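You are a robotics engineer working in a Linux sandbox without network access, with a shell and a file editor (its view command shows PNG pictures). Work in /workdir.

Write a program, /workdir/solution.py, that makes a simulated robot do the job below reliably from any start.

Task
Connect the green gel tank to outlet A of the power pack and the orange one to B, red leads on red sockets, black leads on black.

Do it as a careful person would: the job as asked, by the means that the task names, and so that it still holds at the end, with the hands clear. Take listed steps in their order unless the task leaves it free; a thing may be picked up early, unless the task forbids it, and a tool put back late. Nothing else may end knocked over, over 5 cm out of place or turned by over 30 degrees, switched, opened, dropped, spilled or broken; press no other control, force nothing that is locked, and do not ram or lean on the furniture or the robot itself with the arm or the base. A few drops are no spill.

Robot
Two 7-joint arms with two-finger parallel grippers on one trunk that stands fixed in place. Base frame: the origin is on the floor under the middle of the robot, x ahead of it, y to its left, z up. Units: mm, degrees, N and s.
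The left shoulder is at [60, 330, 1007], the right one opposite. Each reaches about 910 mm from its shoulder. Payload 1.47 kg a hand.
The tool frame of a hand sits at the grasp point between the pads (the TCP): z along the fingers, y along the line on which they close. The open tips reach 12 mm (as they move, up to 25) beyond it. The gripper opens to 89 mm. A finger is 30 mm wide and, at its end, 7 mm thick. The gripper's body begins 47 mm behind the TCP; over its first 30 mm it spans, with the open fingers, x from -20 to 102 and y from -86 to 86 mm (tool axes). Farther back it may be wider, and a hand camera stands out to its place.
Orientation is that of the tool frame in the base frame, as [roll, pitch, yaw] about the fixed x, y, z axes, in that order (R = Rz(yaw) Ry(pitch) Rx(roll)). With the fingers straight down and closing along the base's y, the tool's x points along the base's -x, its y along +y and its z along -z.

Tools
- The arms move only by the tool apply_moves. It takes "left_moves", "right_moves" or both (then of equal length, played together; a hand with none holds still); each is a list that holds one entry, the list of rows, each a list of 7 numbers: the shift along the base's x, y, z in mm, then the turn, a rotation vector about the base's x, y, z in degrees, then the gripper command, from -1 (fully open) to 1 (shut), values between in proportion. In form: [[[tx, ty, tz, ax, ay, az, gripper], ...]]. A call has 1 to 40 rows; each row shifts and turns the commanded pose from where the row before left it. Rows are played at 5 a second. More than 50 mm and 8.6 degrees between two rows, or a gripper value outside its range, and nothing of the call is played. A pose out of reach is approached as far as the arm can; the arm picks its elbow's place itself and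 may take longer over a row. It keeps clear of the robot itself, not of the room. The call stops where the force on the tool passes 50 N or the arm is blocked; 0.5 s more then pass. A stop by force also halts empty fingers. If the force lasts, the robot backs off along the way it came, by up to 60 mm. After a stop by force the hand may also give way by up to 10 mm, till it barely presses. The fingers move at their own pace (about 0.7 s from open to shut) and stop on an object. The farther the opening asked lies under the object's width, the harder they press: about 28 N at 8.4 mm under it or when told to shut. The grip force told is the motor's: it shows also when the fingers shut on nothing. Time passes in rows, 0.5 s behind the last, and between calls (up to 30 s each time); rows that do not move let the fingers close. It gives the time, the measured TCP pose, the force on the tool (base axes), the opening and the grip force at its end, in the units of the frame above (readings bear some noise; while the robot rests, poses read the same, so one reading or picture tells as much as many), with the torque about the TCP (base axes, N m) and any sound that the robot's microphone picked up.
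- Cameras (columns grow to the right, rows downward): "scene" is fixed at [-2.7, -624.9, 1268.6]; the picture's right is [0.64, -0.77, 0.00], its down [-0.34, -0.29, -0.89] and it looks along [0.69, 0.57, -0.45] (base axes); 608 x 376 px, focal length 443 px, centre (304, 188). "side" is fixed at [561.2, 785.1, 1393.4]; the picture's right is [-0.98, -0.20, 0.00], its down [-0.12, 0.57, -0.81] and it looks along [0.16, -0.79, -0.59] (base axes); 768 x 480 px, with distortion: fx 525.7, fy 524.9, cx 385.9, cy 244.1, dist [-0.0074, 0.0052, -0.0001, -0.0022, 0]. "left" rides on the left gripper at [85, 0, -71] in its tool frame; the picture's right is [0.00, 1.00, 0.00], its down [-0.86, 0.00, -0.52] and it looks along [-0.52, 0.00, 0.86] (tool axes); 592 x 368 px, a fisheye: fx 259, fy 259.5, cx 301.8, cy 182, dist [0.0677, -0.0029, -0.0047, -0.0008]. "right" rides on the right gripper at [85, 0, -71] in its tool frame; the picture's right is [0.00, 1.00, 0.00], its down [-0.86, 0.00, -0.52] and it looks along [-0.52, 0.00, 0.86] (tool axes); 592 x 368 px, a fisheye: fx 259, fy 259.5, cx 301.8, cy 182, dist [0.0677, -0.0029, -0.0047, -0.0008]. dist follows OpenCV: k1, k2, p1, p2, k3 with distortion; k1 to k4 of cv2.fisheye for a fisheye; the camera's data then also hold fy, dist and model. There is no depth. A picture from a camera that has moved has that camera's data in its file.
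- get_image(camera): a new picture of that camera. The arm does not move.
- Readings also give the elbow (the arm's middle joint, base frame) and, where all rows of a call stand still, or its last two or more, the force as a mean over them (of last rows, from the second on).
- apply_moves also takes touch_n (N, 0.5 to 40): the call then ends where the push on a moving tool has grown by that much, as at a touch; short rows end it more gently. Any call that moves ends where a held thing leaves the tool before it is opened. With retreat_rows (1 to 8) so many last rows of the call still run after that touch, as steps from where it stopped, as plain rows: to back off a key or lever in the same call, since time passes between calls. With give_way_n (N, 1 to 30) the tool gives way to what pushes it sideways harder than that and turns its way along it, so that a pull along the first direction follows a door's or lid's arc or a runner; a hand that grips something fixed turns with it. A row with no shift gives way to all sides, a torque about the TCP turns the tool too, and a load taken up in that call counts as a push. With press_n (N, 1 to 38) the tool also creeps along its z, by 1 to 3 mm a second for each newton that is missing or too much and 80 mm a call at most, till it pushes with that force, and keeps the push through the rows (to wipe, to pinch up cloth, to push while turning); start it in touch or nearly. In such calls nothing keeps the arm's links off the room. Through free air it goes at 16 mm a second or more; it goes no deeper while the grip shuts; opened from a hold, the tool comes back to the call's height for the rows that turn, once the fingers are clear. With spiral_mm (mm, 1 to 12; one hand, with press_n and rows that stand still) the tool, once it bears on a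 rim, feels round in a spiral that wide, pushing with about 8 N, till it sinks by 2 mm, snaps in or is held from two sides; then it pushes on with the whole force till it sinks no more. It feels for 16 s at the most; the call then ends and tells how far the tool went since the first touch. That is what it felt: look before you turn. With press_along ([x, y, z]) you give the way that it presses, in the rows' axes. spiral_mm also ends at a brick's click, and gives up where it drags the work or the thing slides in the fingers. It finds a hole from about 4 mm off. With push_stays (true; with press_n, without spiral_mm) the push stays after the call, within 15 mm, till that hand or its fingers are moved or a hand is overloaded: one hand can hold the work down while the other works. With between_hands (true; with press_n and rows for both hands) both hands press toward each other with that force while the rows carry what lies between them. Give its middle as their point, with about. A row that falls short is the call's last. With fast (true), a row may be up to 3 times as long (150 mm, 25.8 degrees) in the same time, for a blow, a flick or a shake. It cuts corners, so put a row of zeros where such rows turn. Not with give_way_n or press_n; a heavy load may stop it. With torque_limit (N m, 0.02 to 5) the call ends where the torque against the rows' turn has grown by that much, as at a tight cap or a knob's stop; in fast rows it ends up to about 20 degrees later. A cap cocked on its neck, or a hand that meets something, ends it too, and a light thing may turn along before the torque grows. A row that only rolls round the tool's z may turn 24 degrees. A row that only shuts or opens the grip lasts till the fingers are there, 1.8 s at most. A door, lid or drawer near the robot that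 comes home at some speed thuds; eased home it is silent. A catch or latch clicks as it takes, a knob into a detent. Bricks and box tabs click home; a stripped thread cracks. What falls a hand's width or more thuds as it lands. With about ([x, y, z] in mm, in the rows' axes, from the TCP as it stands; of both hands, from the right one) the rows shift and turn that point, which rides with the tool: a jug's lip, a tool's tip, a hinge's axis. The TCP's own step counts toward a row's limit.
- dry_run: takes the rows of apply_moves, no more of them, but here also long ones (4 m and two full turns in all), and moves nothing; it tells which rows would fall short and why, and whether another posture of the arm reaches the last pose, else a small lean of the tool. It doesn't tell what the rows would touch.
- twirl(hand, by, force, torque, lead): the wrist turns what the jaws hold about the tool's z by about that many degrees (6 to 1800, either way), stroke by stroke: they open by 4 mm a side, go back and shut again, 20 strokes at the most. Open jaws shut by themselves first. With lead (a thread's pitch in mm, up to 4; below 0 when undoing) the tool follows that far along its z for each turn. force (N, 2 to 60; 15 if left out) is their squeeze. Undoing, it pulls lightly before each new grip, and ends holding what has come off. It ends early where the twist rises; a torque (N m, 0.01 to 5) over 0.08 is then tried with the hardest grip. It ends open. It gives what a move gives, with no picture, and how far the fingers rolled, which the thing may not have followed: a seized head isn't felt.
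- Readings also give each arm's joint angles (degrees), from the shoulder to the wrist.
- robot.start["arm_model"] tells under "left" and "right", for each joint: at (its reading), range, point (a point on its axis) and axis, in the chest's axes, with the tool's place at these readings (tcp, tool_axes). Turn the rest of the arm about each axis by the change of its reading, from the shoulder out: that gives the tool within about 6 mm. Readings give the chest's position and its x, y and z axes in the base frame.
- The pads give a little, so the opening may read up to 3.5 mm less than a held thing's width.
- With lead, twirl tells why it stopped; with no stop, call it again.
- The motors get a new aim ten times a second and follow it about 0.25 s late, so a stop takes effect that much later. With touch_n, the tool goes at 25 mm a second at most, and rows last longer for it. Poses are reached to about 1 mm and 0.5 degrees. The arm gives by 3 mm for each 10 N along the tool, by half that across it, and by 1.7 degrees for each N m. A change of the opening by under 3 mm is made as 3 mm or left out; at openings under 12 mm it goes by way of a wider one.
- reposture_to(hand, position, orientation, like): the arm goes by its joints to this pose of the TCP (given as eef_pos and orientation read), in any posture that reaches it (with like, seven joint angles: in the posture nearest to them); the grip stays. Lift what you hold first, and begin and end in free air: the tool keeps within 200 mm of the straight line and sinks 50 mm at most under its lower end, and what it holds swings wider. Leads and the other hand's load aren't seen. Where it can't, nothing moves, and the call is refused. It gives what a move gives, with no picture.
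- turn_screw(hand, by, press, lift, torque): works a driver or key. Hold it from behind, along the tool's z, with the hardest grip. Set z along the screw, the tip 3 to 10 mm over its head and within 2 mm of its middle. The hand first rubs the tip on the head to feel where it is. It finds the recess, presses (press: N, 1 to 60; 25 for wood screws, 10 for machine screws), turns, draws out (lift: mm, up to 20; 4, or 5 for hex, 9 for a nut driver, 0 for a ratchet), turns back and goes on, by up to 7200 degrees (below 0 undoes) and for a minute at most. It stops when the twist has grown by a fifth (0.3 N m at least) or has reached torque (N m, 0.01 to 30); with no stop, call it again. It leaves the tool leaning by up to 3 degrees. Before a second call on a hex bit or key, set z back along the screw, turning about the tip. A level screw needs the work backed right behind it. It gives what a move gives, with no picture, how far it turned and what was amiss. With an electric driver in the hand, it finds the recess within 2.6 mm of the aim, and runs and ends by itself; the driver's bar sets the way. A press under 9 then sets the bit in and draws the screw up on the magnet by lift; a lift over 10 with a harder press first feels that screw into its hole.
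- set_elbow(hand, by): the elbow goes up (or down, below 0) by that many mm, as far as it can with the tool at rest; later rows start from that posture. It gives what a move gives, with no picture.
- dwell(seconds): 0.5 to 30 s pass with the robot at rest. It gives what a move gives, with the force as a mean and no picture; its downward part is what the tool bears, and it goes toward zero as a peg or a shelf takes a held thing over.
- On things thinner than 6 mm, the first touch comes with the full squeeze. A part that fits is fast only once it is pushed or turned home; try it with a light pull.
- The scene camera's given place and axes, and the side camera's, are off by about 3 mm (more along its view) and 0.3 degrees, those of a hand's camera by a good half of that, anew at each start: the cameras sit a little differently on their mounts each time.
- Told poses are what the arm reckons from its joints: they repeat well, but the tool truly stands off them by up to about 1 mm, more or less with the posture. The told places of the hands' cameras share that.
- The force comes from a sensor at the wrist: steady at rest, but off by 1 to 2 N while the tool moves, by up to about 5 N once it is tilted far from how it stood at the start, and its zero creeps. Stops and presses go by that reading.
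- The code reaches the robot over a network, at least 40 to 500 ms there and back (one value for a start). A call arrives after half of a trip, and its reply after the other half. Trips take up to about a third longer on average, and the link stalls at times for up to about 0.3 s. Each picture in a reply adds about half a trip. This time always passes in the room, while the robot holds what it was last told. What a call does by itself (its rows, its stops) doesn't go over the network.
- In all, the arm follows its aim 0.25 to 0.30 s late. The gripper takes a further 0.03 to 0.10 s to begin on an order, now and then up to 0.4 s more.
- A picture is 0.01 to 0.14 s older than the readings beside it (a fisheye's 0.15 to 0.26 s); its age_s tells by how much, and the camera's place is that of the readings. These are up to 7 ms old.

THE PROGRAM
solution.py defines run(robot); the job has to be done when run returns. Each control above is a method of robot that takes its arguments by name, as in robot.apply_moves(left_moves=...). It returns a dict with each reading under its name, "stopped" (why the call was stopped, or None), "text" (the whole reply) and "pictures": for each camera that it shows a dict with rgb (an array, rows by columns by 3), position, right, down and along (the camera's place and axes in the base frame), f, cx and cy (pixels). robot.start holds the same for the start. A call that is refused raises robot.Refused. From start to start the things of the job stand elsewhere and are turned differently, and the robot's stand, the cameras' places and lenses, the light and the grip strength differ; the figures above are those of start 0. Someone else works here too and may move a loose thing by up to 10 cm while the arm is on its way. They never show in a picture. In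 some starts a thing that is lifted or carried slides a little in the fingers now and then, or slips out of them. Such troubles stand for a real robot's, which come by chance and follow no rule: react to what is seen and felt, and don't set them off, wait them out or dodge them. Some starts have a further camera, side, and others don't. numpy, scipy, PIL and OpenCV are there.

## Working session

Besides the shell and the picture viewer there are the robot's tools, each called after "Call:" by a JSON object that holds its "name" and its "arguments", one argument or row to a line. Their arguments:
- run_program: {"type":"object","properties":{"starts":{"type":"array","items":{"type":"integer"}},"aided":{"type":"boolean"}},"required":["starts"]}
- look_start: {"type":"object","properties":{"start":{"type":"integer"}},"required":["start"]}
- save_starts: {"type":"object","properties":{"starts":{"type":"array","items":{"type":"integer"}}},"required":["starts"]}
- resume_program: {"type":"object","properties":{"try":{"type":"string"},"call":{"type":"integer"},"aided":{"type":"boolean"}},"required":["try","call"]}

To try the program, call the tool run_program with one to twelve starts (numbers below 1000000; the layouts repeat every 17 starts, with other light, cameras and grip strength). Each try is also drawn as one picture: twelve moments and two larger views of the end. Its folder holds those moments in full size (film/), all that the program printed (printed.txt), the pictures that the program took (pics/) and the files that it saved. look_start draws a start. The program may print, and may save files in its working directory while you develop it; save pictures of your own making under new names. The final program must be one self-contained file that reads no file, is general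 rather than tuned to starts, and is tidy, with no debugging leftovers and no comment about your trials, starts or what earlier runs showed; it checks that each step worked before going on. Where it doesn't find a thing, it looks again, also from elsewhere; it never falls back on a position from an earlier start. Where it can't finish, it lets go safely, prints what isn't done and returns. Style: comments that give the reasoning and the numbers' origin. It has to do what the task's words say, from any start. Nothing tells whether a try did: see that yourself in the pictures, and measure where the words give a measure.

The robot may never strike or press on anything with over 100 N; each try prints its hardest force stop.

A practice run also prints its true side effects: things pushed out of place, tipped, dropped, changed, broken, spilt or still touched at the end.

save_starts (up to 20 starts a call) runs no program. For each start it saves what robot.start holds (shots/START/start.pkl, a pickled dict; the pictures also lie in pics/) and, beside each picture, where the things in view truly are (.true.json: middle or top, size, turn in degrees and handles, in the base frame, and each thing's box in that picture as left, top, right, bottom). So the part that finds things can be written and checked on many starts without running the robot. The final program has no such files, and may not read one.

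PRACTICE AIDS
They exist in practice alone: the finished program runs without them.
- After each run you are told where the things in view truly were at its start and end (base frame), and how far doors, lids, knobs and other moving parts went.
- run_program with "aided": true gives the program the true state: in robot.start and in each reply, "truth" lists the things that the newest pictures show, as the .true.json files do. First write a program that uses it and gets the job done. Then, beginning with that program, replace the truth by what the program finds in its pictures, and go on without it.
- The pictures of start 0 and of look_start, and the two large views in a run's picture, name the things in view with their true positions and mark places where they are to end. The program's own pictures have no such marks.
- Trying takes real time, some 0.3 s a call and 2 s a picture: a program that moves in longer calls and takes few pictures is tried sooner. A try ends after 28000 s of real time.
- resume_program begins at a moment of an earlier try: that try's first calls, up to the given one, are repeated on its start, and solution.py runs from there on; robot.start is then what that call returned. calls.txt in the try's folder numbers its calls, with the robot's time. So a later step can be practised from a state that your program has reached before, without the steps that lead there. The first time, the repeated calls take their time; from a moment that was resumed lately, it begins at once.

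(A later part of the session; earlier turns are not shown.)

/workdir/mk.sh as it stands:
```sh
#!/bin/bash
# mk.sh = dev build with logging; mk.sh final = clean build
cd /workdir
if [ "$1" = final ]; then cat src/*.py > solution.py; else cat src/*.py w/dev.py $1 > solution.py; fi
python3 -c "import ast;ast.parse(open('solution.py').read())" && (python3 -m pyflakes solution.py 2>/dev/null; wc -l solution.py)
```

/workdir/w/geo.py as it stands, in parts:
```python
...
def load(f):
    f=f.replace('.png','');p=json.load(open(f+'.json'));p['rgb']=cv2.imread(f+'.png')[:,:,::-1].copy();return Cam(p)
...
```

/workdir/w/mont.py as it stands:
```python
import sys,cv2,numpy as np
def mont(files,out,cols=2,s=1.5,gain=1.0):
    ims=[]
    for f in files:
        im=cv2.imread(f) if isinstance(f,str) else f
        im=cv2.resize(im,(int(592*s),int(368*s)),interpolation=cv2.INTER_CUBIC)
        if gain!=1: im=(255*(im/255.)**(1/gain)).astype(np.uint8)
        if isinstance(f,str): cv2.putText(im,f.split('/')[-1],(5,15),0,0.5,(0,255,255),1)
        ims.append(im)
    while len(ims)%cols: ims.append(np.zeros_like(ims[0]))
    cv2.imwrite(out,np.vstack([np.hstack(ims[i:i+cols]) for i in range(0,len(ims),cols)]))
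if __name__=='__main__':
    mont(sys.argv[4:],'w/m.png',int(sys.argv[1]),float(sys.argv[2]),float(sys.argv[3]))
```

Call:
{"name": "run_program", "arguments": {
  "starts": [170000,170003,170007,170009,170010,170015,170008,170013,170002,170012,170014,170016],
  "aided": false
}}

```text
start 170000: the program ran to its end; ended at 1094 s after 443 calls; force stops 0; side effects: none; picture: runs/050_start170000/film.png
truly, at the start (base frame, mm): red lead middle [707.0, 269.0, 743.0]; red banana plug middle [556.0, 248.0, 746.0], turned -91.0 degrees; red banana plug middle [557.0, 293.0, 746.0], turned -91.0 degrees; black lead middle [784.0, 311.0, 742.0]; black banana plug middle [630.0, 289.0, 746.0], turned -91.0 degrees; black banana plug middle [631.0, 335.0, 746.0], turned -91.0 degrees; black lead middle [717.0, -321.0, 742.0]; black banana plug middle [563.0, -309.0, 746.0], turned -86.0 degrees; black banana plug middle [566.0, -353.0, 746.0], turned -86.0 degrees; red lead middle [731.0, -494.0, 731.0]; red banana plug middle [594.0, -429.0, 746.0], turned -111.0 degrees; red banana plug middle [579.0, -471.0, 746.0], turned -110.0 degrees; electrophoresis tank middle [662.0, -201.0, 780.0], turned 179.0 degrees
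truly, at the end (base frame, mm): red lead middle [616.0, 122.0, 814.0]; red banana plug middle [595.0, 159.0, 834.0], turned -130.0 degrees; red banana plug middle [629.0, 4.0, 780.0], turned 94.0 degrees; black lead middle [628.0, 164.0, 807.0]; black banana plug middle [745.0, 155.0, 835.0], turned -142.0 degrees; black banana plug middle [627.0, 46.0, 780.0], turned -86.0 degrees; black lead middle [621.0, -190.0, 806.0]; black banana plug middle [737.0, -202.0, 834.0], turned -44.0 degrees; black banana plug middle [633.0, -48.0, 780.0], turned -86.0 degrees; red lead middle [566.0, -207.0, 798.0]; red banana plug middle [635.0, -90.0, 780.0], turned 94.0 degrees; red banana plug middle [587.0, -199.0, 834.0], turned 32.0 degrees; electrophoresis tank middle [662.0, -201.0, 780.0], turned 179.0 degrees; electrophoresis tank middle [670.0, 157.0, 780.0], turned 178.0 degrees; gel power pack middle [720.0, -16.0, 787.0], turned -86.0 degrees
truly, parts that move: tip box lid turns from 0 (shut) to 110 (open) degrees: -0 at the start, -0 to -0 on the way, -0 at the end
All eight plugs are in.

start 170003: the program ran to its end; ended at 996 s after 425 calls; force stops 0; side effects: none; picture: runs/050_start170003/film.png
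truly, at the start (base frame, mm): red lead middle [803.0, 343.0, 742.0]; red banana plug middle [650.0, 323.0, 746.0], turned -91.0 degrees; red banana plug middle [651.0, 368.0, 746.0], turned -91.0 degrees; black lead middle [761.0, 421.0, 742.0]; black banana plug middle [606.0, 417.0, 746.0], turned -97.0 degrees; black banana plug middle [611.0, 462.0, 746.0], turned -97.0 degrees; black lead middle [796.0, -281.0, 742.0]; black banana plug middle [643.0, -257.0, 746.0], turned -91.0 degrees; black banana plug middle [642.0, -301.0, 746.0], turned -91.0 degrees; red lead middle [742.0, -363.0, 742.0]; red banana plug middle [588.0, -349.0, 746.0], turned -87.0 degrees; red banana plug middle [591.0, -394.0, 746.0], turned -87.0 degrees; electrophoresis tank middle [652.0, -147.0, 780.0], turned -179.0 degrees; electrophoresis tank middle [679.0, 215.0, 780.0], turned -177.0 degrees; gel power pack middle [721.0, 40.0, 787.0], turned -90.0 degrees
truly, at the end (base frame, mm): red lead middle [582.0, 199.0, 811.0]; red banana plug middle [604.0, 211.0, 834.0], turned -141.0 degrees; red banana plug middle [632.0, 65.0, 780.0], turned 91.0 degrees; black lead middle [646.0, 215.0, 813.0]; black banana plug middle [632.0, 107.0, 780.0], turned 91.0 degrees; black banana plug middle [754.0, 220.0, 834.0], turned -144.0 degrees; black lead middle [643.0, -111.0, 808.0]; black banana plug middle [727.0, -145.0, 835.0], turned -36.0 degrees; black banana plug middle [633.0, 13.0, 780.0], turned -89.0 degrees; red lead middle [528.0, -118.0, 780.0]; red banana plug middle [634.0, -29.0, 780.0], turned 90.0 degrees; red banana plug middle [577.0, -149.0, 834.0], turned -33.0 degrees; electrophoresis tank middle [652.0, -147.0, 780.0], turned -179.0 degrees; electrophoresis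 tank middle [679.0, 215.0, 780.0], turned -177.0 degrees; gel power pack middle [721.0, 40.0, 787.0], turned -90.0 degrees
truly, parts that move: tip box lid turns from 0 (shut) to 110 (open) degrees: -0 at the start, -0 to -0 on the way, -0 at the end
All eight plugs are in.

start 170007: the program ran to its end; ended at 1062 s after 429 calls; force stops 0; side effects: none; picture: runs/050_start170007/film.png
truly, at the start (base frame, mm): red lead middle [716.0, 362.0, 742.0]; red banana plug middle [561.0, 368.0, 746.0], turned -100.0 degrees; red banana plug middle [569.0, 412.0, 746.0], turned -100.0 degrees; black lead middle [752.0, 507.0, 742.0]; black banana plug middle [600.0, 475.0, 746.0], turned -86.0 degrees; black banana plug middle [598.0, 520.0, 746.0], turned -86.0 degrees; black lead middle [714.0, -197.0, 742.0]; black banana plug middle [560.0, -198.0, 746.0], turned -81.0 degrees; black banana plug middle [566.0, -242.0, 746.0], turned -81.0 degrees; red lead middle [794.0, -348.0, 742.0]; red banana plug middle [641.0, -325.0, 746.0], turned -91.0 degrees; red banana plug middle [640.0, -370.0, 746.0], turned -91.0 degrees; electrophoresis tank middle [662.0, -108.0, 780.0], turned -177.0 degrees; electrophoresis tank middle [646.0, 256.0, 780.0], turned 179.0 degrees; gel power pack middle [728.0, 71.0, 787.0], turned -91.0 degrees
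truly, at the end (base frame, mm): red lead middle [526.0, 197.0, 772.0]; red banana plug middle [571.0, 257.0, 834.0], turned -143.0 degrees; red banana plug middle [641.0, 99.0, 780.0], turned 89.0 degrees; black lead middle [619.0, 252.0, 811.0]; black banana plug middle [642.0, 141.0, 780.0], turned 88.0 degrees; black banana plug middle [721.0, 255.0, 834.0], turned -145.0 degrees; black lead middle [639.0, -82.0, 810.0]; black banana plug middle [736.0, -104.0, 834.0], turned -57.0 degrees; black banana plug middle [639.0, 47.0, 780.0], turned -92.0 degrees; red lead middle [532.0, -90.0, 782.0]; red banana plug middle [638.0, 5.0, 780.0], turned 88.0 degrees; red banana plug middle [587.0, -112.0, 836.0], turned -34.0 degrees; electrophoresis tank middle [646.0, 256.0, 780.0], turned 179.0 degrees; electrophoresis tank middle [662.0, -108.0, 780.0], turned -177.0 degrees; gel power pack middle [728.0, 71.0, 787.0], turned -91.0 degrees
truly, parts that move: tip box lid turns from 0 (shut) to 110 (open) degrees: -0 at the start, -0 to -0 on the way, -0 at the end
All eight plugs are in.

start 170009: the program ran to its end; ended at 1013 s after 488 calls; force stops 0; side effects: none; picture: runs/050_start170009/film.png
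truly, at the start (base frame, mm): red lead middle [748.0, 257.0, 742.0]; red banana plug middle [594.0, 266.0, 746.0], turned -102.0 degrees; red banana plug middle [603.0, 310.0, 746.0], turned -102.0 degrees; black lead middle [726.0, 357.0, 742.0]; black banana plug middle [571.0, 350.0, 746.0], turned -96.0 degrees; black banana plug middle [575.0, 395.0, 746.0], turned -96.0 degrees; black lead middle [803.0, -301.0, 742.0]; black banana plug middle [649.0, -305.0, 746.0], turned -80.0 degrees; black banana plug middle [656.0, -349.0, 746.0], turned -80.0 degrees; red lead middle [710.0, -396.0, 742.0]; red banana plug middle [556.0, -362.0, 746.0], turned -86.0 degrees; red banana plug middle [560.0, -407.0, 746.0], turned -86.0 degrees; electrophoresis tank middle [682.0, -211.0, 780.0], turned 177.0 degrees; electrophoresis tank middle [666.0, 158.0, 780.0], turned -175.0 degrees; gel power pack middle [730.0, -32.0, 787.0], turned -93.0 degrees
truly, at the end (base frame, mm): red lead middle [578.0, 126.0, 809.0]; red banana plug middle [591.0, 152.0, 835.0], turned -139.0 degrees; red banana plug middle [642.0, -2.0, 780.0], turned 87.0 degrees; black lead middle [638.0, 160.0, 813.0]; black banana plug middle [644.0, 40.0, 780.0], turned 87.0 degrees; black banana plug middle [741.0, 165.0, 834.0], turned -125.0 degrees; black lead middle [669.0, -174.0, 808.0]; black banana plug middle [757.0, -215.0, 834.0], turned -52.0 degrees; black banana plug middle [640.0, -54.0, 780.0], turned 86.0 degrees; red lead middle [592.0, -216.0, 787.0]; red banana plug middle [607.0, -207.0, 834.0], turned -35.0 degrees; red banana plug middle [638.0, -96.0, 780.0], turned 86.0 degrees; electrophoresis tank middle [666.0, 158.0, 780.0], turned -175.0 degrees; electrophoresis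 tank middle [682.0, -211.0, 780.0], turned 177.0 degrees; gel power pack middle [730.0, -32.0, 787.0], turned -93.0 degrees
truly, parts that move: tip box lid turns from 0 (shut) to 110 (open) degrees: -0 at the start, -0 to -0 on the way, -0 at the end; tip box lid turns from 0 (shut) to 110 (open) degrees: -0 at the start, -0 to -0 on the way, -0 at the end; tip box lid turns from 0 (shut) to 110 (open) degrees: -0 at the start, -0 to -0 on the way, -0 at the end
All eight plugs are in.

start 170010: the program ran to its end; ended at 1003 s after 412 calls; force stops 0; side effects: none; picture: runs/050_start170010/film.png
truly, at the start (base frame, mm): red lead middle [806.0, 266.0, 742.0]; red banana plug middle [653.0, 251.0, 746.0], turned -93.0 degrees; red banana plug middle [655.0, 296.0, 746.0], turned -93.0 degrees; black lead middle [780.0, 408.0, 742.0]; black banana plug middle [629.0, 376.0, 746.0], turned -86.0 degrees; black banana plug middle [626.0, 421.0, 746.0], turned -86.0 degrees; black lead middle [814.0, -291.0, 742.0]; black banana plug middle [661.0, -316.0, 746.0], turned -73.0 degrees; black banana plug middle [674.0, -358.0, 746.0], turned -73.0 degrees; red lead middle [735.0, -462.0, 742.0]; red banana plug middle [596.0, -394.0, 746.0], turned -108.0 degrees; red banana plug middle [583.0, -437.0, 746.0], turned -108.0 degrees; foam box middle [595.0, -812.0, 892.0], turned -176.0 degrees; chilled aluminium block middle [595.0, -812.0, 880.0], turned -176.0 degrees; bottle cap middle [489.0, -1004.0, 984.0], turned 114.0 degrees; media bottle middle [489.0, -1004.0, 912.0], turned 114.0 degrees
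truly, at the end (base frame, mm): red lead middle [588.0, 143.0, 812.0]; red banana plug middle [570.0, 154.0, 834.0], turned -127.0 degrees; red banana plug middle [626.0, 4.0, 780.0], turned 86.0 degrees; black lead middle [622.0, 155.0, 821.0]; black banana plug middle [630.0, 46.0, 780.0], turned 85.0 degrees; black banana plug middle [720.0, 153.0, 834.0], turned -161.0 degrees; black lead middle [649.0, -174.0, 810.0]; black banana plug middle [740.0, -205.0, 835.0], turned -40.0 degrees; black banana plug middle [623.0, -48.0, 780.0], turned -94.0 degrees; red lead middle [533.0, -180.0, 780.0]; red banana plug middle [620.0, -90.0, 780.0], turned 86.0 degrees; red banana plug middle [590.0, -205.0, 834.0], turned -35.0 degrees; electrophoresis tank middle [645.0, 154.0, 780.0], turned 180.0 degrees; electrophoresis tank middle [665.0, -205.0, 780.0], turned 180.0 degrees; gel power pack middle [713.0, -29.0, 787.0], turned -95.0 degrees
truly, parts that move: tip box lid turns from 0 (shut) to 110 (open) degrees: -0 at the start, -0 to -0 on the way, -0 at the end; tip box lid turns from 0 (shut) to 110 (open) degrees: -0 at the start, -0 to -0 on the way, -0 at the end; tip box lid turns from 0 (shut) to 110 (open) degrees: -0 at the start, -0 to -0 on the way, -0 at the end
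All eight plugs are in.

start 170015: the program ran to its end; ended at 1101 s after 483 calls; force stops 0; side effects: none; picture: runs/050_start170015/film.png
truly, at the start (base frame, mm): red lead middle [795.0, 270.0, 742.0]; red banana plug middle [641.0, 264.0, 746.0], turned -96.0 degrees; red banana plug middle [645.0, 309.0, 746.0], turned -96.0 degrees; black lead middle [732.0, 366.0, 742.0]; black banana plug middle [578.0, 377.0, 746.0], turned -103.0 degrees; black banana plug middle [587.0, 421.0, 746.0], turned -103.0 degrees; black lead middle [705.0, -267.0, 742.0]; black banana plug middle [556.0, -309.0, 746.0], turned -66.0 degrees; black banana plug middle [574.0, -350.0, 746.0], turned -66.0 degrees; red lead middle [801.0, -358.0, 742.0]; red banana plug middle [651.0, -397.0, 746.0], turned -67.0 degrees; red banana plug middle [669.0, -439.0, 746.0], turned -67.0 degrees; electrophoresis tank middle [650.0, 147.0, 780.0], turned -179.0 degrees
truly, at the end (base frame, mm): red lead middle [591.0, 134.0, 819.0]; red banana plug middle [575.0, 146.0, 835.0], turned -143.0 degrees; red banana plug middle [630.0, -1.0, 780.0], turned 92.0 degrees; black lead middle [613.0, 141.0, 814.0]; black banana plug middle [631.0, 41.0, 780.0], turned 91.0 degrees; black banana plug middle [725.0, 149.0, 834.0], turned -144.0 degrees; black lead middle [678.0, -130.0, 788.0]; black banana plug middle [762.0, -196.0, 834.0], turned -32.0 degrees; black banana plug middle [632.0, -53.0, 780.0], turned 90.0 degrees; red lead middle [558.0, -195.0, 779.0]; red banana plug middle [633.0, -95.0, 780.0], turned 91.0 degrees; red banana plug middle [613.0, -210.0, 834.0], turned -36.0 degrees; electrophoresis tank middle [650.0, 147.0, 780.0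], turned -179.0 degrees; electrophoresis tank middle [687.0, -203.0, 780.0], turned -175.0 degrees; gel power pack middle [720.0, -26.0, 787.0], turned -89.0 degrees
truly, parts that move: tip box lid turns from 0 (shut) to 110 (open) degrees: -0 at the start, -0 to -0 on the way, -0 at the end
All eight plugs are in.

start 170008: the program ran to its end; ended at 1251 s after 615 calls; force stops 0; side effects: none; picture: runs/050_start170008/film.png
truly, at the start (base frame, mm): red lead middle [719.0, 261.0, 742.0]; red banana plug middle [565.0, 272.0, 746.0], turned -102.0 degrees; red banana plug middle [574.0, 316.0, 746.0], turned -102.0 degrees; black lead middle [754.0, 325.0, 742.0]; black banana plug middle [605.0, 368.0, 746.0], turned -114.0 degrees; black banana plug middle [624.0, 409.0, 746.0], turned -114.0 degrees; black lead middle [766.0, -288.0, 743.0]; black banana plug middle [613.0, -307.0, 746.0], turned -74.0 degrees; black banana plug middle [625.0, -351.0, 746.0], turned -74.0 degrees; red lead middle [719.0, -368.0, 742.0]; red banana plug middle [569.0, -405.0, 746.0], turned -68.0 degrees; red banana plug middle [586.0, -446.0, 746.0], turned -68.0 degrees; electrophoresis tank middle [643.0, 170.0, 781.0], turned -175.0 degrees; gel power pack middle [725.0, -20.0, 787.0], turned -90.0 degrees
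truly, at the end (base frame, mm): red lead middle [575.0, 99.0, 798.0]; red banana plug middle [569.0, 163.0, 834.0], turned -141.0 degrees; red banana plug middle [637.0, 6.0, 780.0], turned 90.0 degrees; black lead middle [620.0, 163.0, 813.0]; black banana plug middle [637.0, 48.0, 780.0], turned 90.0 degrees; black banana plug middle [719.0, 175.0, 834.0], turned -142.0 degrees; black lead middle [671.0, -171.0, 804.0]; black banana plug middle [734.0, -212.0, 834.0], turned -52.0 degrees; black banana plug middle [636.0, -46.0, 780.0], turned 90.0 degrees; red lead middle [519.0, -173.0, 796.0]; red banana plug middle [637.0, -88.0, 780.0], turned -90.0 degrees; red banana plug middle [584.0, -199.0, 835.0], turned -34.0 degrees; electrophoresis tank middle [644.0, 169.0, 780.0], turned -176.0 degrees; electrophoresis tank middle [659.0, -205.0, 780.0], turned 175.0 degrees; gel power pack middle [725.0, -20.0, 787.0], turned -90.0 degrees
truly, parts that move: tip box lid turns from 0 (shut) to 110 (open) degrees: -0 at the start, -0 to -0 on the way, -0 at the end
black socket of outlet B: the lead caught on the way to the pack
All eight plugs are in.

start 170013: the program ran to its end; ended at 1168 s after 503 calls; force stops 0; side effects: none; picture: runs/050_start170013/film.png
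truly, at the start (base frame, mm): red lead middle [711.0, 244.0, 742.0]; red banana plug middle [557.0, 256.0, 746.0], turned -103.0 degrees; red banana plug middle [567.0, 300.0, 746.0], turned -103.0 degrees; black lead middle [789.0, 344.0, 742.0]; black banana plug middle [645.0, 402.0, 746.0], turned -120.0 degrees; black banana plug middle [668.0, 441.0, 746.0], turned -120.0 degrees; black lead middle [815.0, -332.0, 742.0]; black banana plug middle [662.0, -314.0, 746.0], turned -88.0 degrees; black banana plug middle [663.0, -359.0, 746.0], turned -88.0 degrees; red lead middle [719.0, -398.0, 742.0]; red banana plug middle [569.0, -358.0, 746.0], turned -96.0 degrees; red banana plug middle [564.0, -403.0, 746.0], turned -96.0 degrees; electrophoresis tank middle [640.0, 163.0, 781.0], turned -178.0 degrees; electrophoresis tank middle [681.0, -202.0, 780.0], turned -174.0 degrees; gel power pack middle [728.0, -21.0, 787.0], turned -91.0 degrees
truly, at the end (base frame, mm): red lead middle [600.0, 83.0, 790.0]; red banana plug middle [567.0, 160.0, 834.0], turned -135.0 degrees; red banana plug middle [640.0, 7.0, 780.0], turned 89.0 degrees; black lead middle [617.0, 158.0, 811.0]; black banana plug middle [641.0, 49.0, 780.0], turned 89.0 degrees; black banana plug middle [717.0, 161.0, 834.0], turned -151.0 degrees; black lead middle [651.0, -139.0, 805.0]; black banana plug middle [755.0, -193.0, 834.0], turned -42.0 degrees; black banana plug middle [640.0, -45.0, 780.0], turned 89.0 degrees; red lead middle [597.0, -217.0, 787.0]; red banana plug middle [606.0, -210.0, 834.0], turned -35.0 degrees; red banana plug middle [637.0, -87.0, 780.0], turned 89.0 degrees; electrophoresis tank middle [642.0, 161.0, 780.0], turned -180.0 degrees; electrophoresis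 tank middle [681.0, -202.0, 780.0], turned -174.0 degrees; gel power pack middle [728.0, -21.0, 787.0], turned -91.0 degrees
truly, parts that move: tip box lid turns from 0 (shut) to 110 (open) degrees: -0 at the start, -0 to -0 on the way, -0 at the end
black socket of outlet B: a pose is out of reach
black socket of outlet B: the fingers shut on no plug
All eight plugs are in.

start 170002: the program ran to its end; ended at 1754 s after 580 calls; force stops 0; side effects: none; picture: runs/050_start170002/film.png
truly, at the start (base frame, mm): red lead middle [787.0, 304.0, 743.0]; red banana plug middle [637.0, 260.0, 746.0], turned -83.0 degrees; red banana plug middle [636.0, 300.0, 746.0], turned -87.0 degrees; black lead middle [728.0, 312.0, 744.0]; black banana plug middle [575.0, 343.0, 746.0], turned -112.0 degrees; black banana plug middle [593.0, 387.0, 746.0], turned -110.0 degrees; black lead middle [777.0, -348.0, 742.0]; black banana plug middle [640.0, -276.0, 746.0], turned -109.0 degrees; black banana plug middle [625.0, -318.0, 746.0], turned -109.0 degrees; red lead middle [710.0, -502.0, 727.0]; red banana plug middle [588.0, -416.0, 746.0], turned -121.0 degrees; red banana plug middle [565.0, -455.0, 746.0], turned -121.0 degrees; electrophoresis tank middle [666.0, -187.0, 780.0], turned -179.0 degrees; gel power pack middle [727.0, -13.0, 787.0], turned -88.0 degrees
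truly, at the end (base frame, mm): red lead middle [607.0, 151.0, 827.0]; red banana plug middle [596.0, 155.0, 834.0], turned -148.0 degrees; red banana plug middle [575.0, 13.0, 780.0], turned 98.0 degrees; black lead middle [638.0, 143.0, 827.0]; black banana plug middle [745.0, 159.0, 835.0], turned 26.0 degrees; black banana plug middle [567.0, 54.0, 780.0], turned 100.0 degrees; black lead middle [613.0, -171.0, 803.0]; black banana plug middle [741.0, -185.0, 834.0], turned -53.0 degrees; black banana plug middle [581.0, -39.0, 780.0], turned -82.0 degrees; red lead middle [573.0, -205.0, 788.0]; red banana plug middle [587.0, -80.0, 780.0], turned 97.0 degrees; red banana plug middle [591.0, -189.0, 834.0], turned 31.0 degrees; electrophoresis tank middle [666.0, -187.0, 780.0], turned -179.0 degrees; electrophoresis tank middle [670.0, 157.0, 780.0], turned -179.0 degrees; gel power pack middle [666.0, -1.0, 787.0], turned -83.0 degrees
truly, parts that move: tip box lid turns from 0 (shut) to 110 (open) degrees: -0 at the start, -0 to -0 on the way, -0 at the end
black socket of outlet A: the pin is not seen between the fingers
black socket of outlet A: the plug is not where it was seen
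black socket of outlet A: the plug is not where it was seen
black socket of outlet A: the plug is not where it was seen
black socket of outlet A: the plug is not where it was seen
black socket of outlet A: the plug is not where it was seen
black socket of outlet A: the plug is not where it was seen
black socket of outlet A: the plug is not where it was seen
black socket of outlet A: the plug is not where it was seen
black socket of outlet A: the plug is not where it was seen
Not done: black socket of outlet A.

start 170012: the program ran to its end; ended at 993 s after 466 calls; force stops 0; side effects: none; picture: runs/050_start170012/film.png
truly, at the start (base frame, mm): red lead middle [814.0, 358.0, 742.0]; red banana plug middle [687.0, 270.0, 746.0], turned -64.0 degrees; red banana plug middle [667.0, 310.0, 746.0], turned -64.0 degrees; black lead middle [705.0, 264.0, 742.0]; black banana plug middle [551.0, 249.0, 746.0], turned -93.0 degrees; black banana plug middle [554.0, 294.0, 746.0], turned -93.0 degrees; black lead middle [759.0, -318.0, 742.0]; black banana plug middle [605.0, -308.0, 746.0], turned -86.0 degrees; black banana plug middle [608.0, -353.0, 746.0], turned -86.0 degrees; red lead middle [799.0, -446.0, 742.0]; red banana plug middle [646.0, -417.0, 746.0], turned -92.0 degrees; red banana plug middle [645.0, -462.0, 746.0], turned -92.0 degrees; electrophoresis tank middle [687.0, -201.0, 780.0], turned 174.0 degrees; gel power pack middle [724.0, -19.0, 787.0], turned -84.0 degrees; electrophoresis tank middle [665.0, 165.0, 780.0], turned 180.0 degrees
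truly, at the end (base frame, mm): red lead middle [614.0, 121.0, 812.0]; red banana plug middle [590.0, 165.0, 834.0], turned 143.0 degrees; red banana plug middle [635.0, -3.0, 780.0], turned 98.0 degrees; black lead middle [685.0, 138.0, 813.0]; black banana plug middle [740.0, 165.0, 835.0], turned -124.0 degrees; black banana plug middle [630.0, 39.0, 780.0], turned 97.0 degrees; black lead middle [646.0, -201.0, 810.0]; black banana plug middle [761.0, -209.0, 834.0], turned -38.0 degrees; black banana plug middle [640.0, -55.0, 780.0], turned -83.0 degrees; red lead middle [538.0, -188.0, 798.0]; red banana plug middle [645.0, -96.0, 780.0], turned -85.0 degrees; red banana plug middle [612.0, -194.0, 834.0], turned -36.0 degrees; electrophoresis tank middle [665.0, 165.0, 780.0], turned 180.0 degrees; electrophoresis tank middle [687.0, -201.0, 780.0], turned 174.0 degrees; gel power pack middle [725.0, -19.0, 787.0], turned -83.0 degrees
truly, parts that move: tip box lid turns from 0 (shut) to 110 (open) degrees: -0 at the start, -0 to -0 on the way, -0 at the end
All eight plugs are in.

start 170014: the program ran to its end; ended at 1057 s after 465 calls; force stops 0; side effects: none; picture: runs/050_start170014/film.png
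truly, at the start (base frame, mm): red lead middle [769.0, 236.0, 742.0]; red banana plug middle [616.0, 261.0, 746.0], turned -108.0 degrees; red banana plug middle [630.0, 304.0, 746.0], turned -108.0 degrees; black lead middle [757.0, 470.0, 742.0]; black banana plug middle [629.0, 382.0, 746.0], turned -64.0 degrees; black banana plug middle [609.0, 423.0, 746.0], turned -64.0 degrees; black lead middle [803.0, -320.0, 745.0]; black banana plug middle [643.0, -309.0, 746.0], turned -96.0 degrees; black banana plug middle [660.0, -346.0, 746.0], turned -86.0 degrees; red lead middle [767.0, -363.0, 743.0]; red banana plug middle [622.0, -409.0, 746.0], turned -75.0 degrees; red banana plug middle [636.0, -449.0, 746.0], turned -65.0 degrees; electrophoresis tank middle [659.0, 161.0, 781.0], turned -178.0 degrees
truly, at the end (base frame, mm): red lead middle [613.0, 93.0, 799.0]; red banana plug middle [584.0, 159.0, 834.0], turned -126.0 degrees; red banana plug middle [637.0, 13.0, 780.0], turned 90.0 degrees; black lead middle [632.0, 168.0, 811.0]; black banana plug middle [638.0, 55.0, 780.0], turned 90.0 degrees; black banana plug middle [734.0, 162.0, 835.0], turned -145.0 degrees; black lead middle [707.0, -142.0, 795.0]; black banana plug middle [760.0, -184.0, 834.0], turned -16.0 degrees; black banana plug middle [638.0, -39.0, 780.0], turned 90.0 degrees; red lead middle [657.0, -142.0, 811.0]; red banana plug middle [637.0, -81.0, 780.0], turned 90.0 degrees; red banana plug middle [611.0, -200.0, 835.0], turned -12.0 degrees; electrophoresis tank middle [659.0, 160.0, 780.0], turned -179.0 degrees; electrophoresis tank middle [686.0, -192.0, 780.0], turned -174.0 degrees; gel power pack middle [726.0, -13.0, 787.0], turned -90.0 degrees
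truly, parts that move: tip box lid turns from 0 (shut) to 110 (open) degrees: -0 at the start, -0 to -0 on the way, -0 at the end
All eight plugs are in.

start 170016: the program ran to its end; ended at 1052 s after 491 calls; force stops 0; side effects: none; picture: runs/050_start170016/film.png
truly, at the start (base frame, mm): red lead middle [749.0, 405.0, 742.0]; red banana plug middle [625.0, 312.0, 746.0], turned -63.0 degrees; red banana plug middle [604.0, 353.0, 746.0], turned -63.0 degrees; black lead middle [804.0, 400.0, 744.0]; black banana plug middle [651.0, 463.0, 746.0], turned -120.0 degrees; black banana plug middle [699.0, 498.0, 746.0], turned -114.0 degrees; black lead middle [779.0, -225.0, 742.0]; black banana plug middle [627.0, -253.0, 746.0], turned -71.0 degrees; black banana plug middle [642.0, -296.0, 746.0], turned -71.0 degrees; red lead middle [743.0, -401.0, 742.0]; red banana plug middle [593.0, -365.0, 746.0], turned -95.0 degrees; red banana plug middle [589.0, -410.0, 746.0], turned -95.0 degrees; electrophoresis tank middle [679.0, 203.0, 780.0], turned 180.0 degrees; gel power pack middle [711.0, 21.0, 787.0], turned -97.0 degrees
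truly, at the end (base frame, mm): red lead middle [587.0, 202.0, 787.0]; red banana plug middle [604.0, 204.0, 834.0], turned -122.0 degrees; red banana plug middle [627.0, 57.0, 780.0], turned 84.0 degrees; black lead middle [649.0, 219.0, 810.0]; black banana plug middle [632.0, 99.0, 780.0], turned 83.0 degrees; black banana plug middle [754.0, 203.0, 834.0], turned -121.0 degrees; black lead middle [674.0, -56.0, 823.0]; black banana plug middle [740.0, -152.0, 834.0], turned -57.0 degrees; black banana plug middle [620.0, 6.0, 780.0], turned 83.0 degrees; red lead middle [538.0, -133.0, 775.0]; red banana plug middle [615.0, -36.0, 780.0], turned 83.0 degrees; red banana plug middle [590.0, -158.0, 834.0], turned -34.0 degrees; electrophoresis tank middle [665.0, -155.0, 780.0], turned -178.0 degrees; electrophoresis tank middle [679.0, 203.0, 780.0], turned 180.0 degrees; gel power pack middle [711.0, 21.0, 787.0], turned -97.0 degrees
All eight plugs are in.
```

View /workdir/runs/050_start170002/film.png

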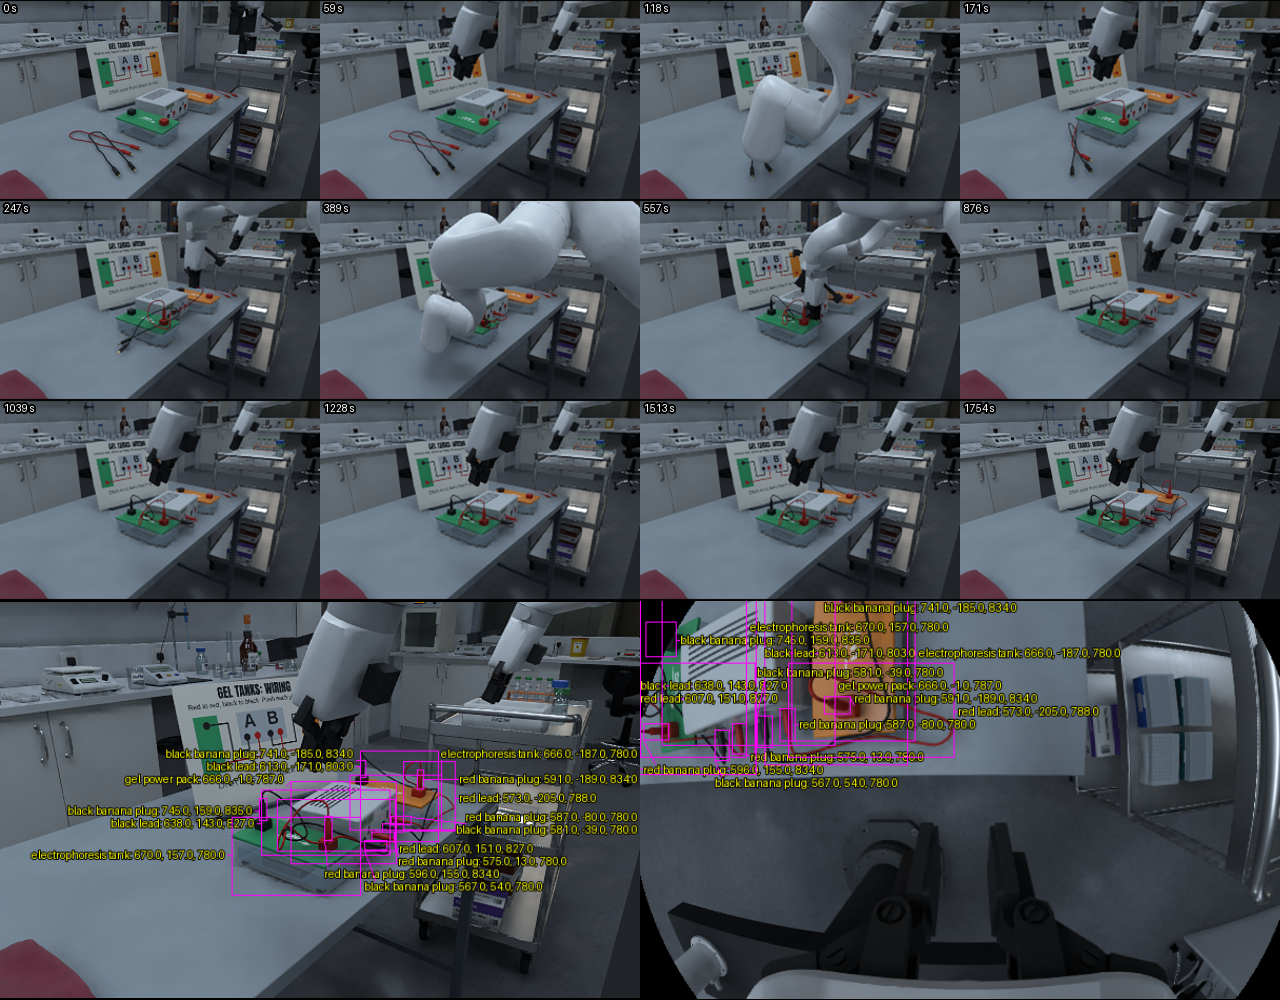

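```bash
cd /workdir; ls runs/050_start170002; ls runs/050_start170002/pics | wc -l; ls runs/050_start170002/pics | head -5; cat runs/050_start170002/printed.txt
```

```text
calls.txt
film
film.png
pics
printed.txt
solution.py
228
000_left.json
000_left.png
000_right.json
000_right.png
000_scene.json
black socket of outlet A: the pin is not seen between the fingers
black socket of outlet A: the plug is not where it was seen
black socket of outlet A: the plug is not where it was seen
black socket of outlet A: the plug is not where it was seen
black socket of outlet A: the plug is not where it was seen
black socket of outlet A: the plug is not where it was seen
black socket of outlet A: the plug is not where it was seen
black socket of outlet A: the plug is not where it was seen
black socket of outlet A: the plug is not where it was seen
black socket of outlet A: the plug is not where it was seen
Not done: black socket of outlet A.
```

```bash
cd /workdir && ./mk.sh
```

```text
1632 solution.py
```

Call:
{"name": "run_program", "arguments": {
  "starts": [170002,170013],
  "aided": true
}}

```text
start 170002: the program ran to its end; ended at 1080 s after 440 calls; force stops 0; side effects: none; picture: runs/051_start170002/film.png
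truly, at the start (base frame, mm): red lead middle [787.0, 304.0, 743.0]; red banana plug middle [637.0, 260.0, 746.0], turned -83.0 degrees; red banana plug middle [636.0, 300.0, 746.0], turned -87.0 degrees; black lead middle [728.0, 312.0, 744.0]; black banana plug middle [575.0, 343.0, 746.0], turned -112.0 degrees; black banana plug middle [593.0, 387.0, 746.0], turned -110.0 degrees; black lead middle [777.0, -348.0, 742.0]; black banana plug middle [640.0, -276.0, 746.0], turned -109.0 degrees; black banana plug middle [625.0, -318.0, 746.0], turned -109.0 degrees; red lead middle [710.0, -502.0, 727.0]; red banana plug middle [588.0, -416.0, 746.0], turned -121.0 degrees; red banana plug middle [565.0, -455.0, 746.0], turned -121.0 degrees; electrophoresis tank middle [666.0, -187.0, 780.0], turned -179.0 degrees; gel power pack middle [727.0, -13.0, 787.0], turned -88.0 degrees
truly, at the end (base frame, mm): red lead middle [600.0, 132.0, 816.0]; red banana plug middle [596.0, 155.0, 835.0], turned -153.0 degrees; red banana plug middle [638.0, 9.0, 780.0], turned 93.0 degrees; black lead middle [603.0, 144.0, 823.0]; black banana plug middle [746.0, 160.0, 834.0], turned 10.0 degrees; black banana plug middle [636.0, 51.0, 780.0], turned 92.0 degrees; black lead middle [653.0, -165.0, 812.0]; black banana plug middle [741.0, -185.0, 834.0], turned -53.0 degrees; black banana plug middle [639.0, -43.0, 780.0], turned -87.0 degrees; red lead middle [580.0, -202.0, 787.0]; red banana plug middle [640.0, -85.0, 780.0], turned 92.0 degrees; red banana plug middle [591.0, -189.0, 835.0], turned 31.0 degrees; electrophoresis tank middle [671.0, 158.0, 780.0], turned -178.0 degrees; electrophoresis tank middle [666.0, -187.0, 780.0], turned -179.0 degrees; gel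 power pack middle [727.0, -13.0, 787.0], turned -88.0 degrees
truly, parts that move: tip box lid turns from 0 (shut) to 110 (open) degrees: -0 at the start, -0 to -0 on the way, -0 at the end
All eight plugs are in.

start 170013: the program ran to its end; ended at 1085 s after 495 calls; force stops 0; side effects: none; picture: runs/051_start170013/film.png
truly, at the start (base frame, mm): red lead middle [711.0, 244.0, 742.0]; red banana plug middle [557.0, 256.0, 746.0], turned -103.0 degrees; red banana plug middle [567.0, 300.0, 746.0], turned -103.0 degrees; black lead middle [789.0, 344.0, 742.0]; black banana plug middle [645.0, 402.0, 746.0], turned -120.0 degrees; black banana plug middle [668.0, 441.0, 746.0], turned -120.0 degrees; black lead middle [815.0, -332.0, 742.0]; black banana plug middle [662.0, -314.0, 746.0], turned -88.0 degrees; black banana plug middle [663.0, -359.0, 746.0], turned -88.0 degrees; red lead middle [719.0, -398.0, 742.0]; red banana plug middle [569.0, -358.0, 746.0], turned -96.0 degrees; red banana plug middle [564.0, -403.0, 746.0], turned -96.0 degrees; electrophoresis tank middle [640.0, 163.0, 781.0], turned -178.0 degrees; electrophoresis tank middle [681.0, -202.0, 780.0], turned -174.0 degrees; gel power pack middle [728.0, -21.0, 787.0], turned -91.0 degrees
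truly, at the end (base frame, mm): red lead middle [572.0, 86.0, 790.0]; red banana plug middle [567.0, 160.0, 834.0], turned -133.0 degrees; red banana plug middle [641.0, 5.0, 780.0], turned 90.0 degrees; black lead middle [617.0, 155.0, 812.0]; black banana plug middle [641.0, 47.0, 780.0], turned 90.0 degrees; black banana plug middle [717.0, 161.0, 834.0], turned -149.0 degrees; black lead middle [653.0, -138.0, 802.0]; black banana plug middle [755.0, -193.0, 834.0], turned -38.0 degrees; black banana plug middle [641.0, -47.0, 780.0], turned 90.0 degrees; red lead middle [597.0, -217.0, 786.0]; red banana plug middle [606.0, -210.0, 834.0], turned -36.0 degrees; red banana plug middle [641.0, -89.0, 780.0], turned 88.0 degrees; electrophoresis tank middle [642.0, 161.0, 780.0], turned -180.0 degrees; electrophoresis tank middle [681.0, -202.0, 780.0], turned -174.0 degrees; gel power pack middle [729.0, -21.0, 787.0], turned -90.0 degrees
truly, parts that move: tip box lid turns from 0 (shut) to 110 (open) degrees: -0 at the start, -0 to -0 on the way, -0 at the end
black socket of outlet B: the fingers shut on no plug
All eight plugs are in.
```

```bash
cd /workdir && awk '$2>520 && $2<720 {printf "%s:%s:%s ", $1,$2,substr($4,1,3)}' runs/050_start170002/calls.txt; echo; ls runs/050_start170002/pics/*.png | xargs -n1 basename | tr '\n' ' ' | cut -c1-1500; echo; cat runs/050_start170002/pics/040_*.json; cat w/vm.py
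```

```text
197:529.0:app 198:529.4:get 199:531.3:app 200:537.5:app 201:539.4:app 202:539.8:get 203:541.8:app 204:544.9:app 205:546.8:app 206:548.1:app 207:549.5:app 208:551.5:app 209:553.0:app 210:556.9:app 211:560.4:app 212:561.9:app 213:563.4:app 214:566.3:app 215:567.8:app 216:569.3:app 217:570.9:app 218:572.4:app 219:573.9:app 220:575.4:app 221:576.9:app 222:578.5:app 223:580.0:app 224:581.5:app 225:583.0:app 226:584.5:app 227:586.2:app 228:587.8:app 229:590.2:app 230:591.8:app 231:596.2:app 232:598.1:rep 233:601.6:app 234:603.1:app 235:603.5:get 236:605.2:app 237:605.7:get 238:607.3:app 239:607.7:get 240:609.4:app 241:609.7:get 242:611.5:app 243:612.8:app 244:614.8:app 245:616.1:app 246:618.0:app 247:619.3:app 248:620.9:app 249:622.2:app 250:624.1:app 251:631.6:app 252:632.0:get 253:644.6:app 254:645.0:get 255:658.2:app 256:658.6:get 257:672.0:app 258:672.4:get 259:684.7:app 260:688.3:app 261:688.7:get 262:691.5:app 263:695.7:app 264:696.0:get 265:709.9:app 266:710.4:get 
000_left.png 000_right.png 000_scene.png 000_side.png 007_left.png 008_right.png 011_left.png 014_right.png 021_left.png 022_right.png 023_right.png 029_left.png 030_left.png 034_left.png 036_left.png 045_left.png 050_left.png 059_left.png 086_left.png 088_left.png 091_left.png 102_left.png 112_right.png 117_left.png 150_left.png 153_left.png 155_left.png 163_left.png 166_left.png 176_left.png 203_left.png 205_left.png 208_left.png 210_left.png 212_left.png 220_left.png 237_right.png 241_left.png 276_left.png 278_left.png 280_left.png 282_left.png 294_left.png 296_left.png 299_left.png 301_left.png 304_left.png 308_left.png 310_left.png 312_left.png 315_left.png 318_left.png 321_left.png 324_left.png 326_left.png 328_left.png 332_left.png 335_left.png 337_left.png 339_left.png 342_left.png 345_left.png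 348_left.png 350_left.png 353_left.png 355_left.png 358_left.png 361_left.png 364_left.png 366_left.png 368_left.png 371_left.png 375_left.png 377_left.png 379_left.png 381_left.png 385_left.png 388_left.png 390_left.png 392_left.png 394_left.png 398_left.png 400_left.png 404_left.png 406_left.png 408_left.png 410_left.png 414_left.png 418_right.png 419_right.png 421_right.png 423_right.png 433_right.png 436_right.png 446_right.png 468_right.png 470_right.png 472_right.png 480_right.png 507_left.png 511_right.png 541_right.png 544_right.png 546_right.png 553_right.png 556_right.png 563_right.png 585_right.png 587_right.png 589_right.png 596_right.png 603_left.png 608_right.png 

import sys,pickle,glob,cv2,numpy as np
sys.path.insert(0,'/workdir/w')
from mont import mont
# vm.py cols scale RUN_START:n,n,...
ims=[]
for a in sys.argv[3:]:
    r,ns=a.split(':');d='/workdir/runs/'+r.replace('_','_start');F=[f for f in sorted(glob.glob(d+'/pics/*.png'),key=lambda f:int(f.split('/')[-1].split('_')[0])) if not f.split('/')[-1].startswith('000') and ('left' in f or 'right' in f)]
    for n in ns.split(','):
        im=cv2.imread(F[int(n)-1]);cv2.putText(im,f'{r} v{n}',(5,15),0,0.5,(0,255,255),1);ims.append(im)
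mont(ims,'/workdir/w/m.png',int(sys.argv[1]),float(sys.argv[2]),1.2)cat: 'runs/050_start170002/pics/040_*.json': No such file or directory
```

```bash
cd /workdir && python3 - <<'E'
import sys,cv2,json
sys.path.insert(0,'w')
from mont import mont
ims=[]
for n in ('210_left','212_left','220_left','241_left','276_left','282_left'):
    im=cv2.imread(f'runs/050_start170002/pics/{n}.png');cv2.putText(im,n,(5,15),0,0.5,(0,255,255),1);ims.append(im)
    j=json.load(open(f'runs/050_start170002/pics/{n}.json'));print(n,{k:j[k] for k in j if k in('position','t','along')})
mont(ims,'w/m.png',2,1.25,1.3)
E
cat > solution.py <<'E'
import numpy as np
def run(robot):
    print(robot.start['text'])
    for c in ('left', 'right'):
        r = robot.get_image(camera=c)
        print([(t['name'], t['centre'], t['yaw'], t['tilt']) for t in r['truth'] if ('plug' in t['name'] or 'pack' in t['name']) and -60 < t['centre'][1] < 100])
E
```

```text
210_left {'position': [625.2, 303.5, 932.3], 'along': [0.1086, 0.5044, -0.8567]}
212_left {'position': [491.9, 341.8, 912.1], 'along': [0.141, 0.497, -0.8561]}
220_left {'position': [616.2, 296.3, 900.8], 'along': [0.0781, 0.2813, -0.9564]}
241_left {'position': [504.5, 42.2, 871.9], 'along': [0.514, 0.0229, -0.8574]}
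276_left {'position': [506.1, 48.3, 869.4], 'along': [0.5197, 0.0342, -0.8537]}
282_left {'position': [491.3, 47.6, 869.9], 'along': [0.517, 0.018, -0.8558]}
```

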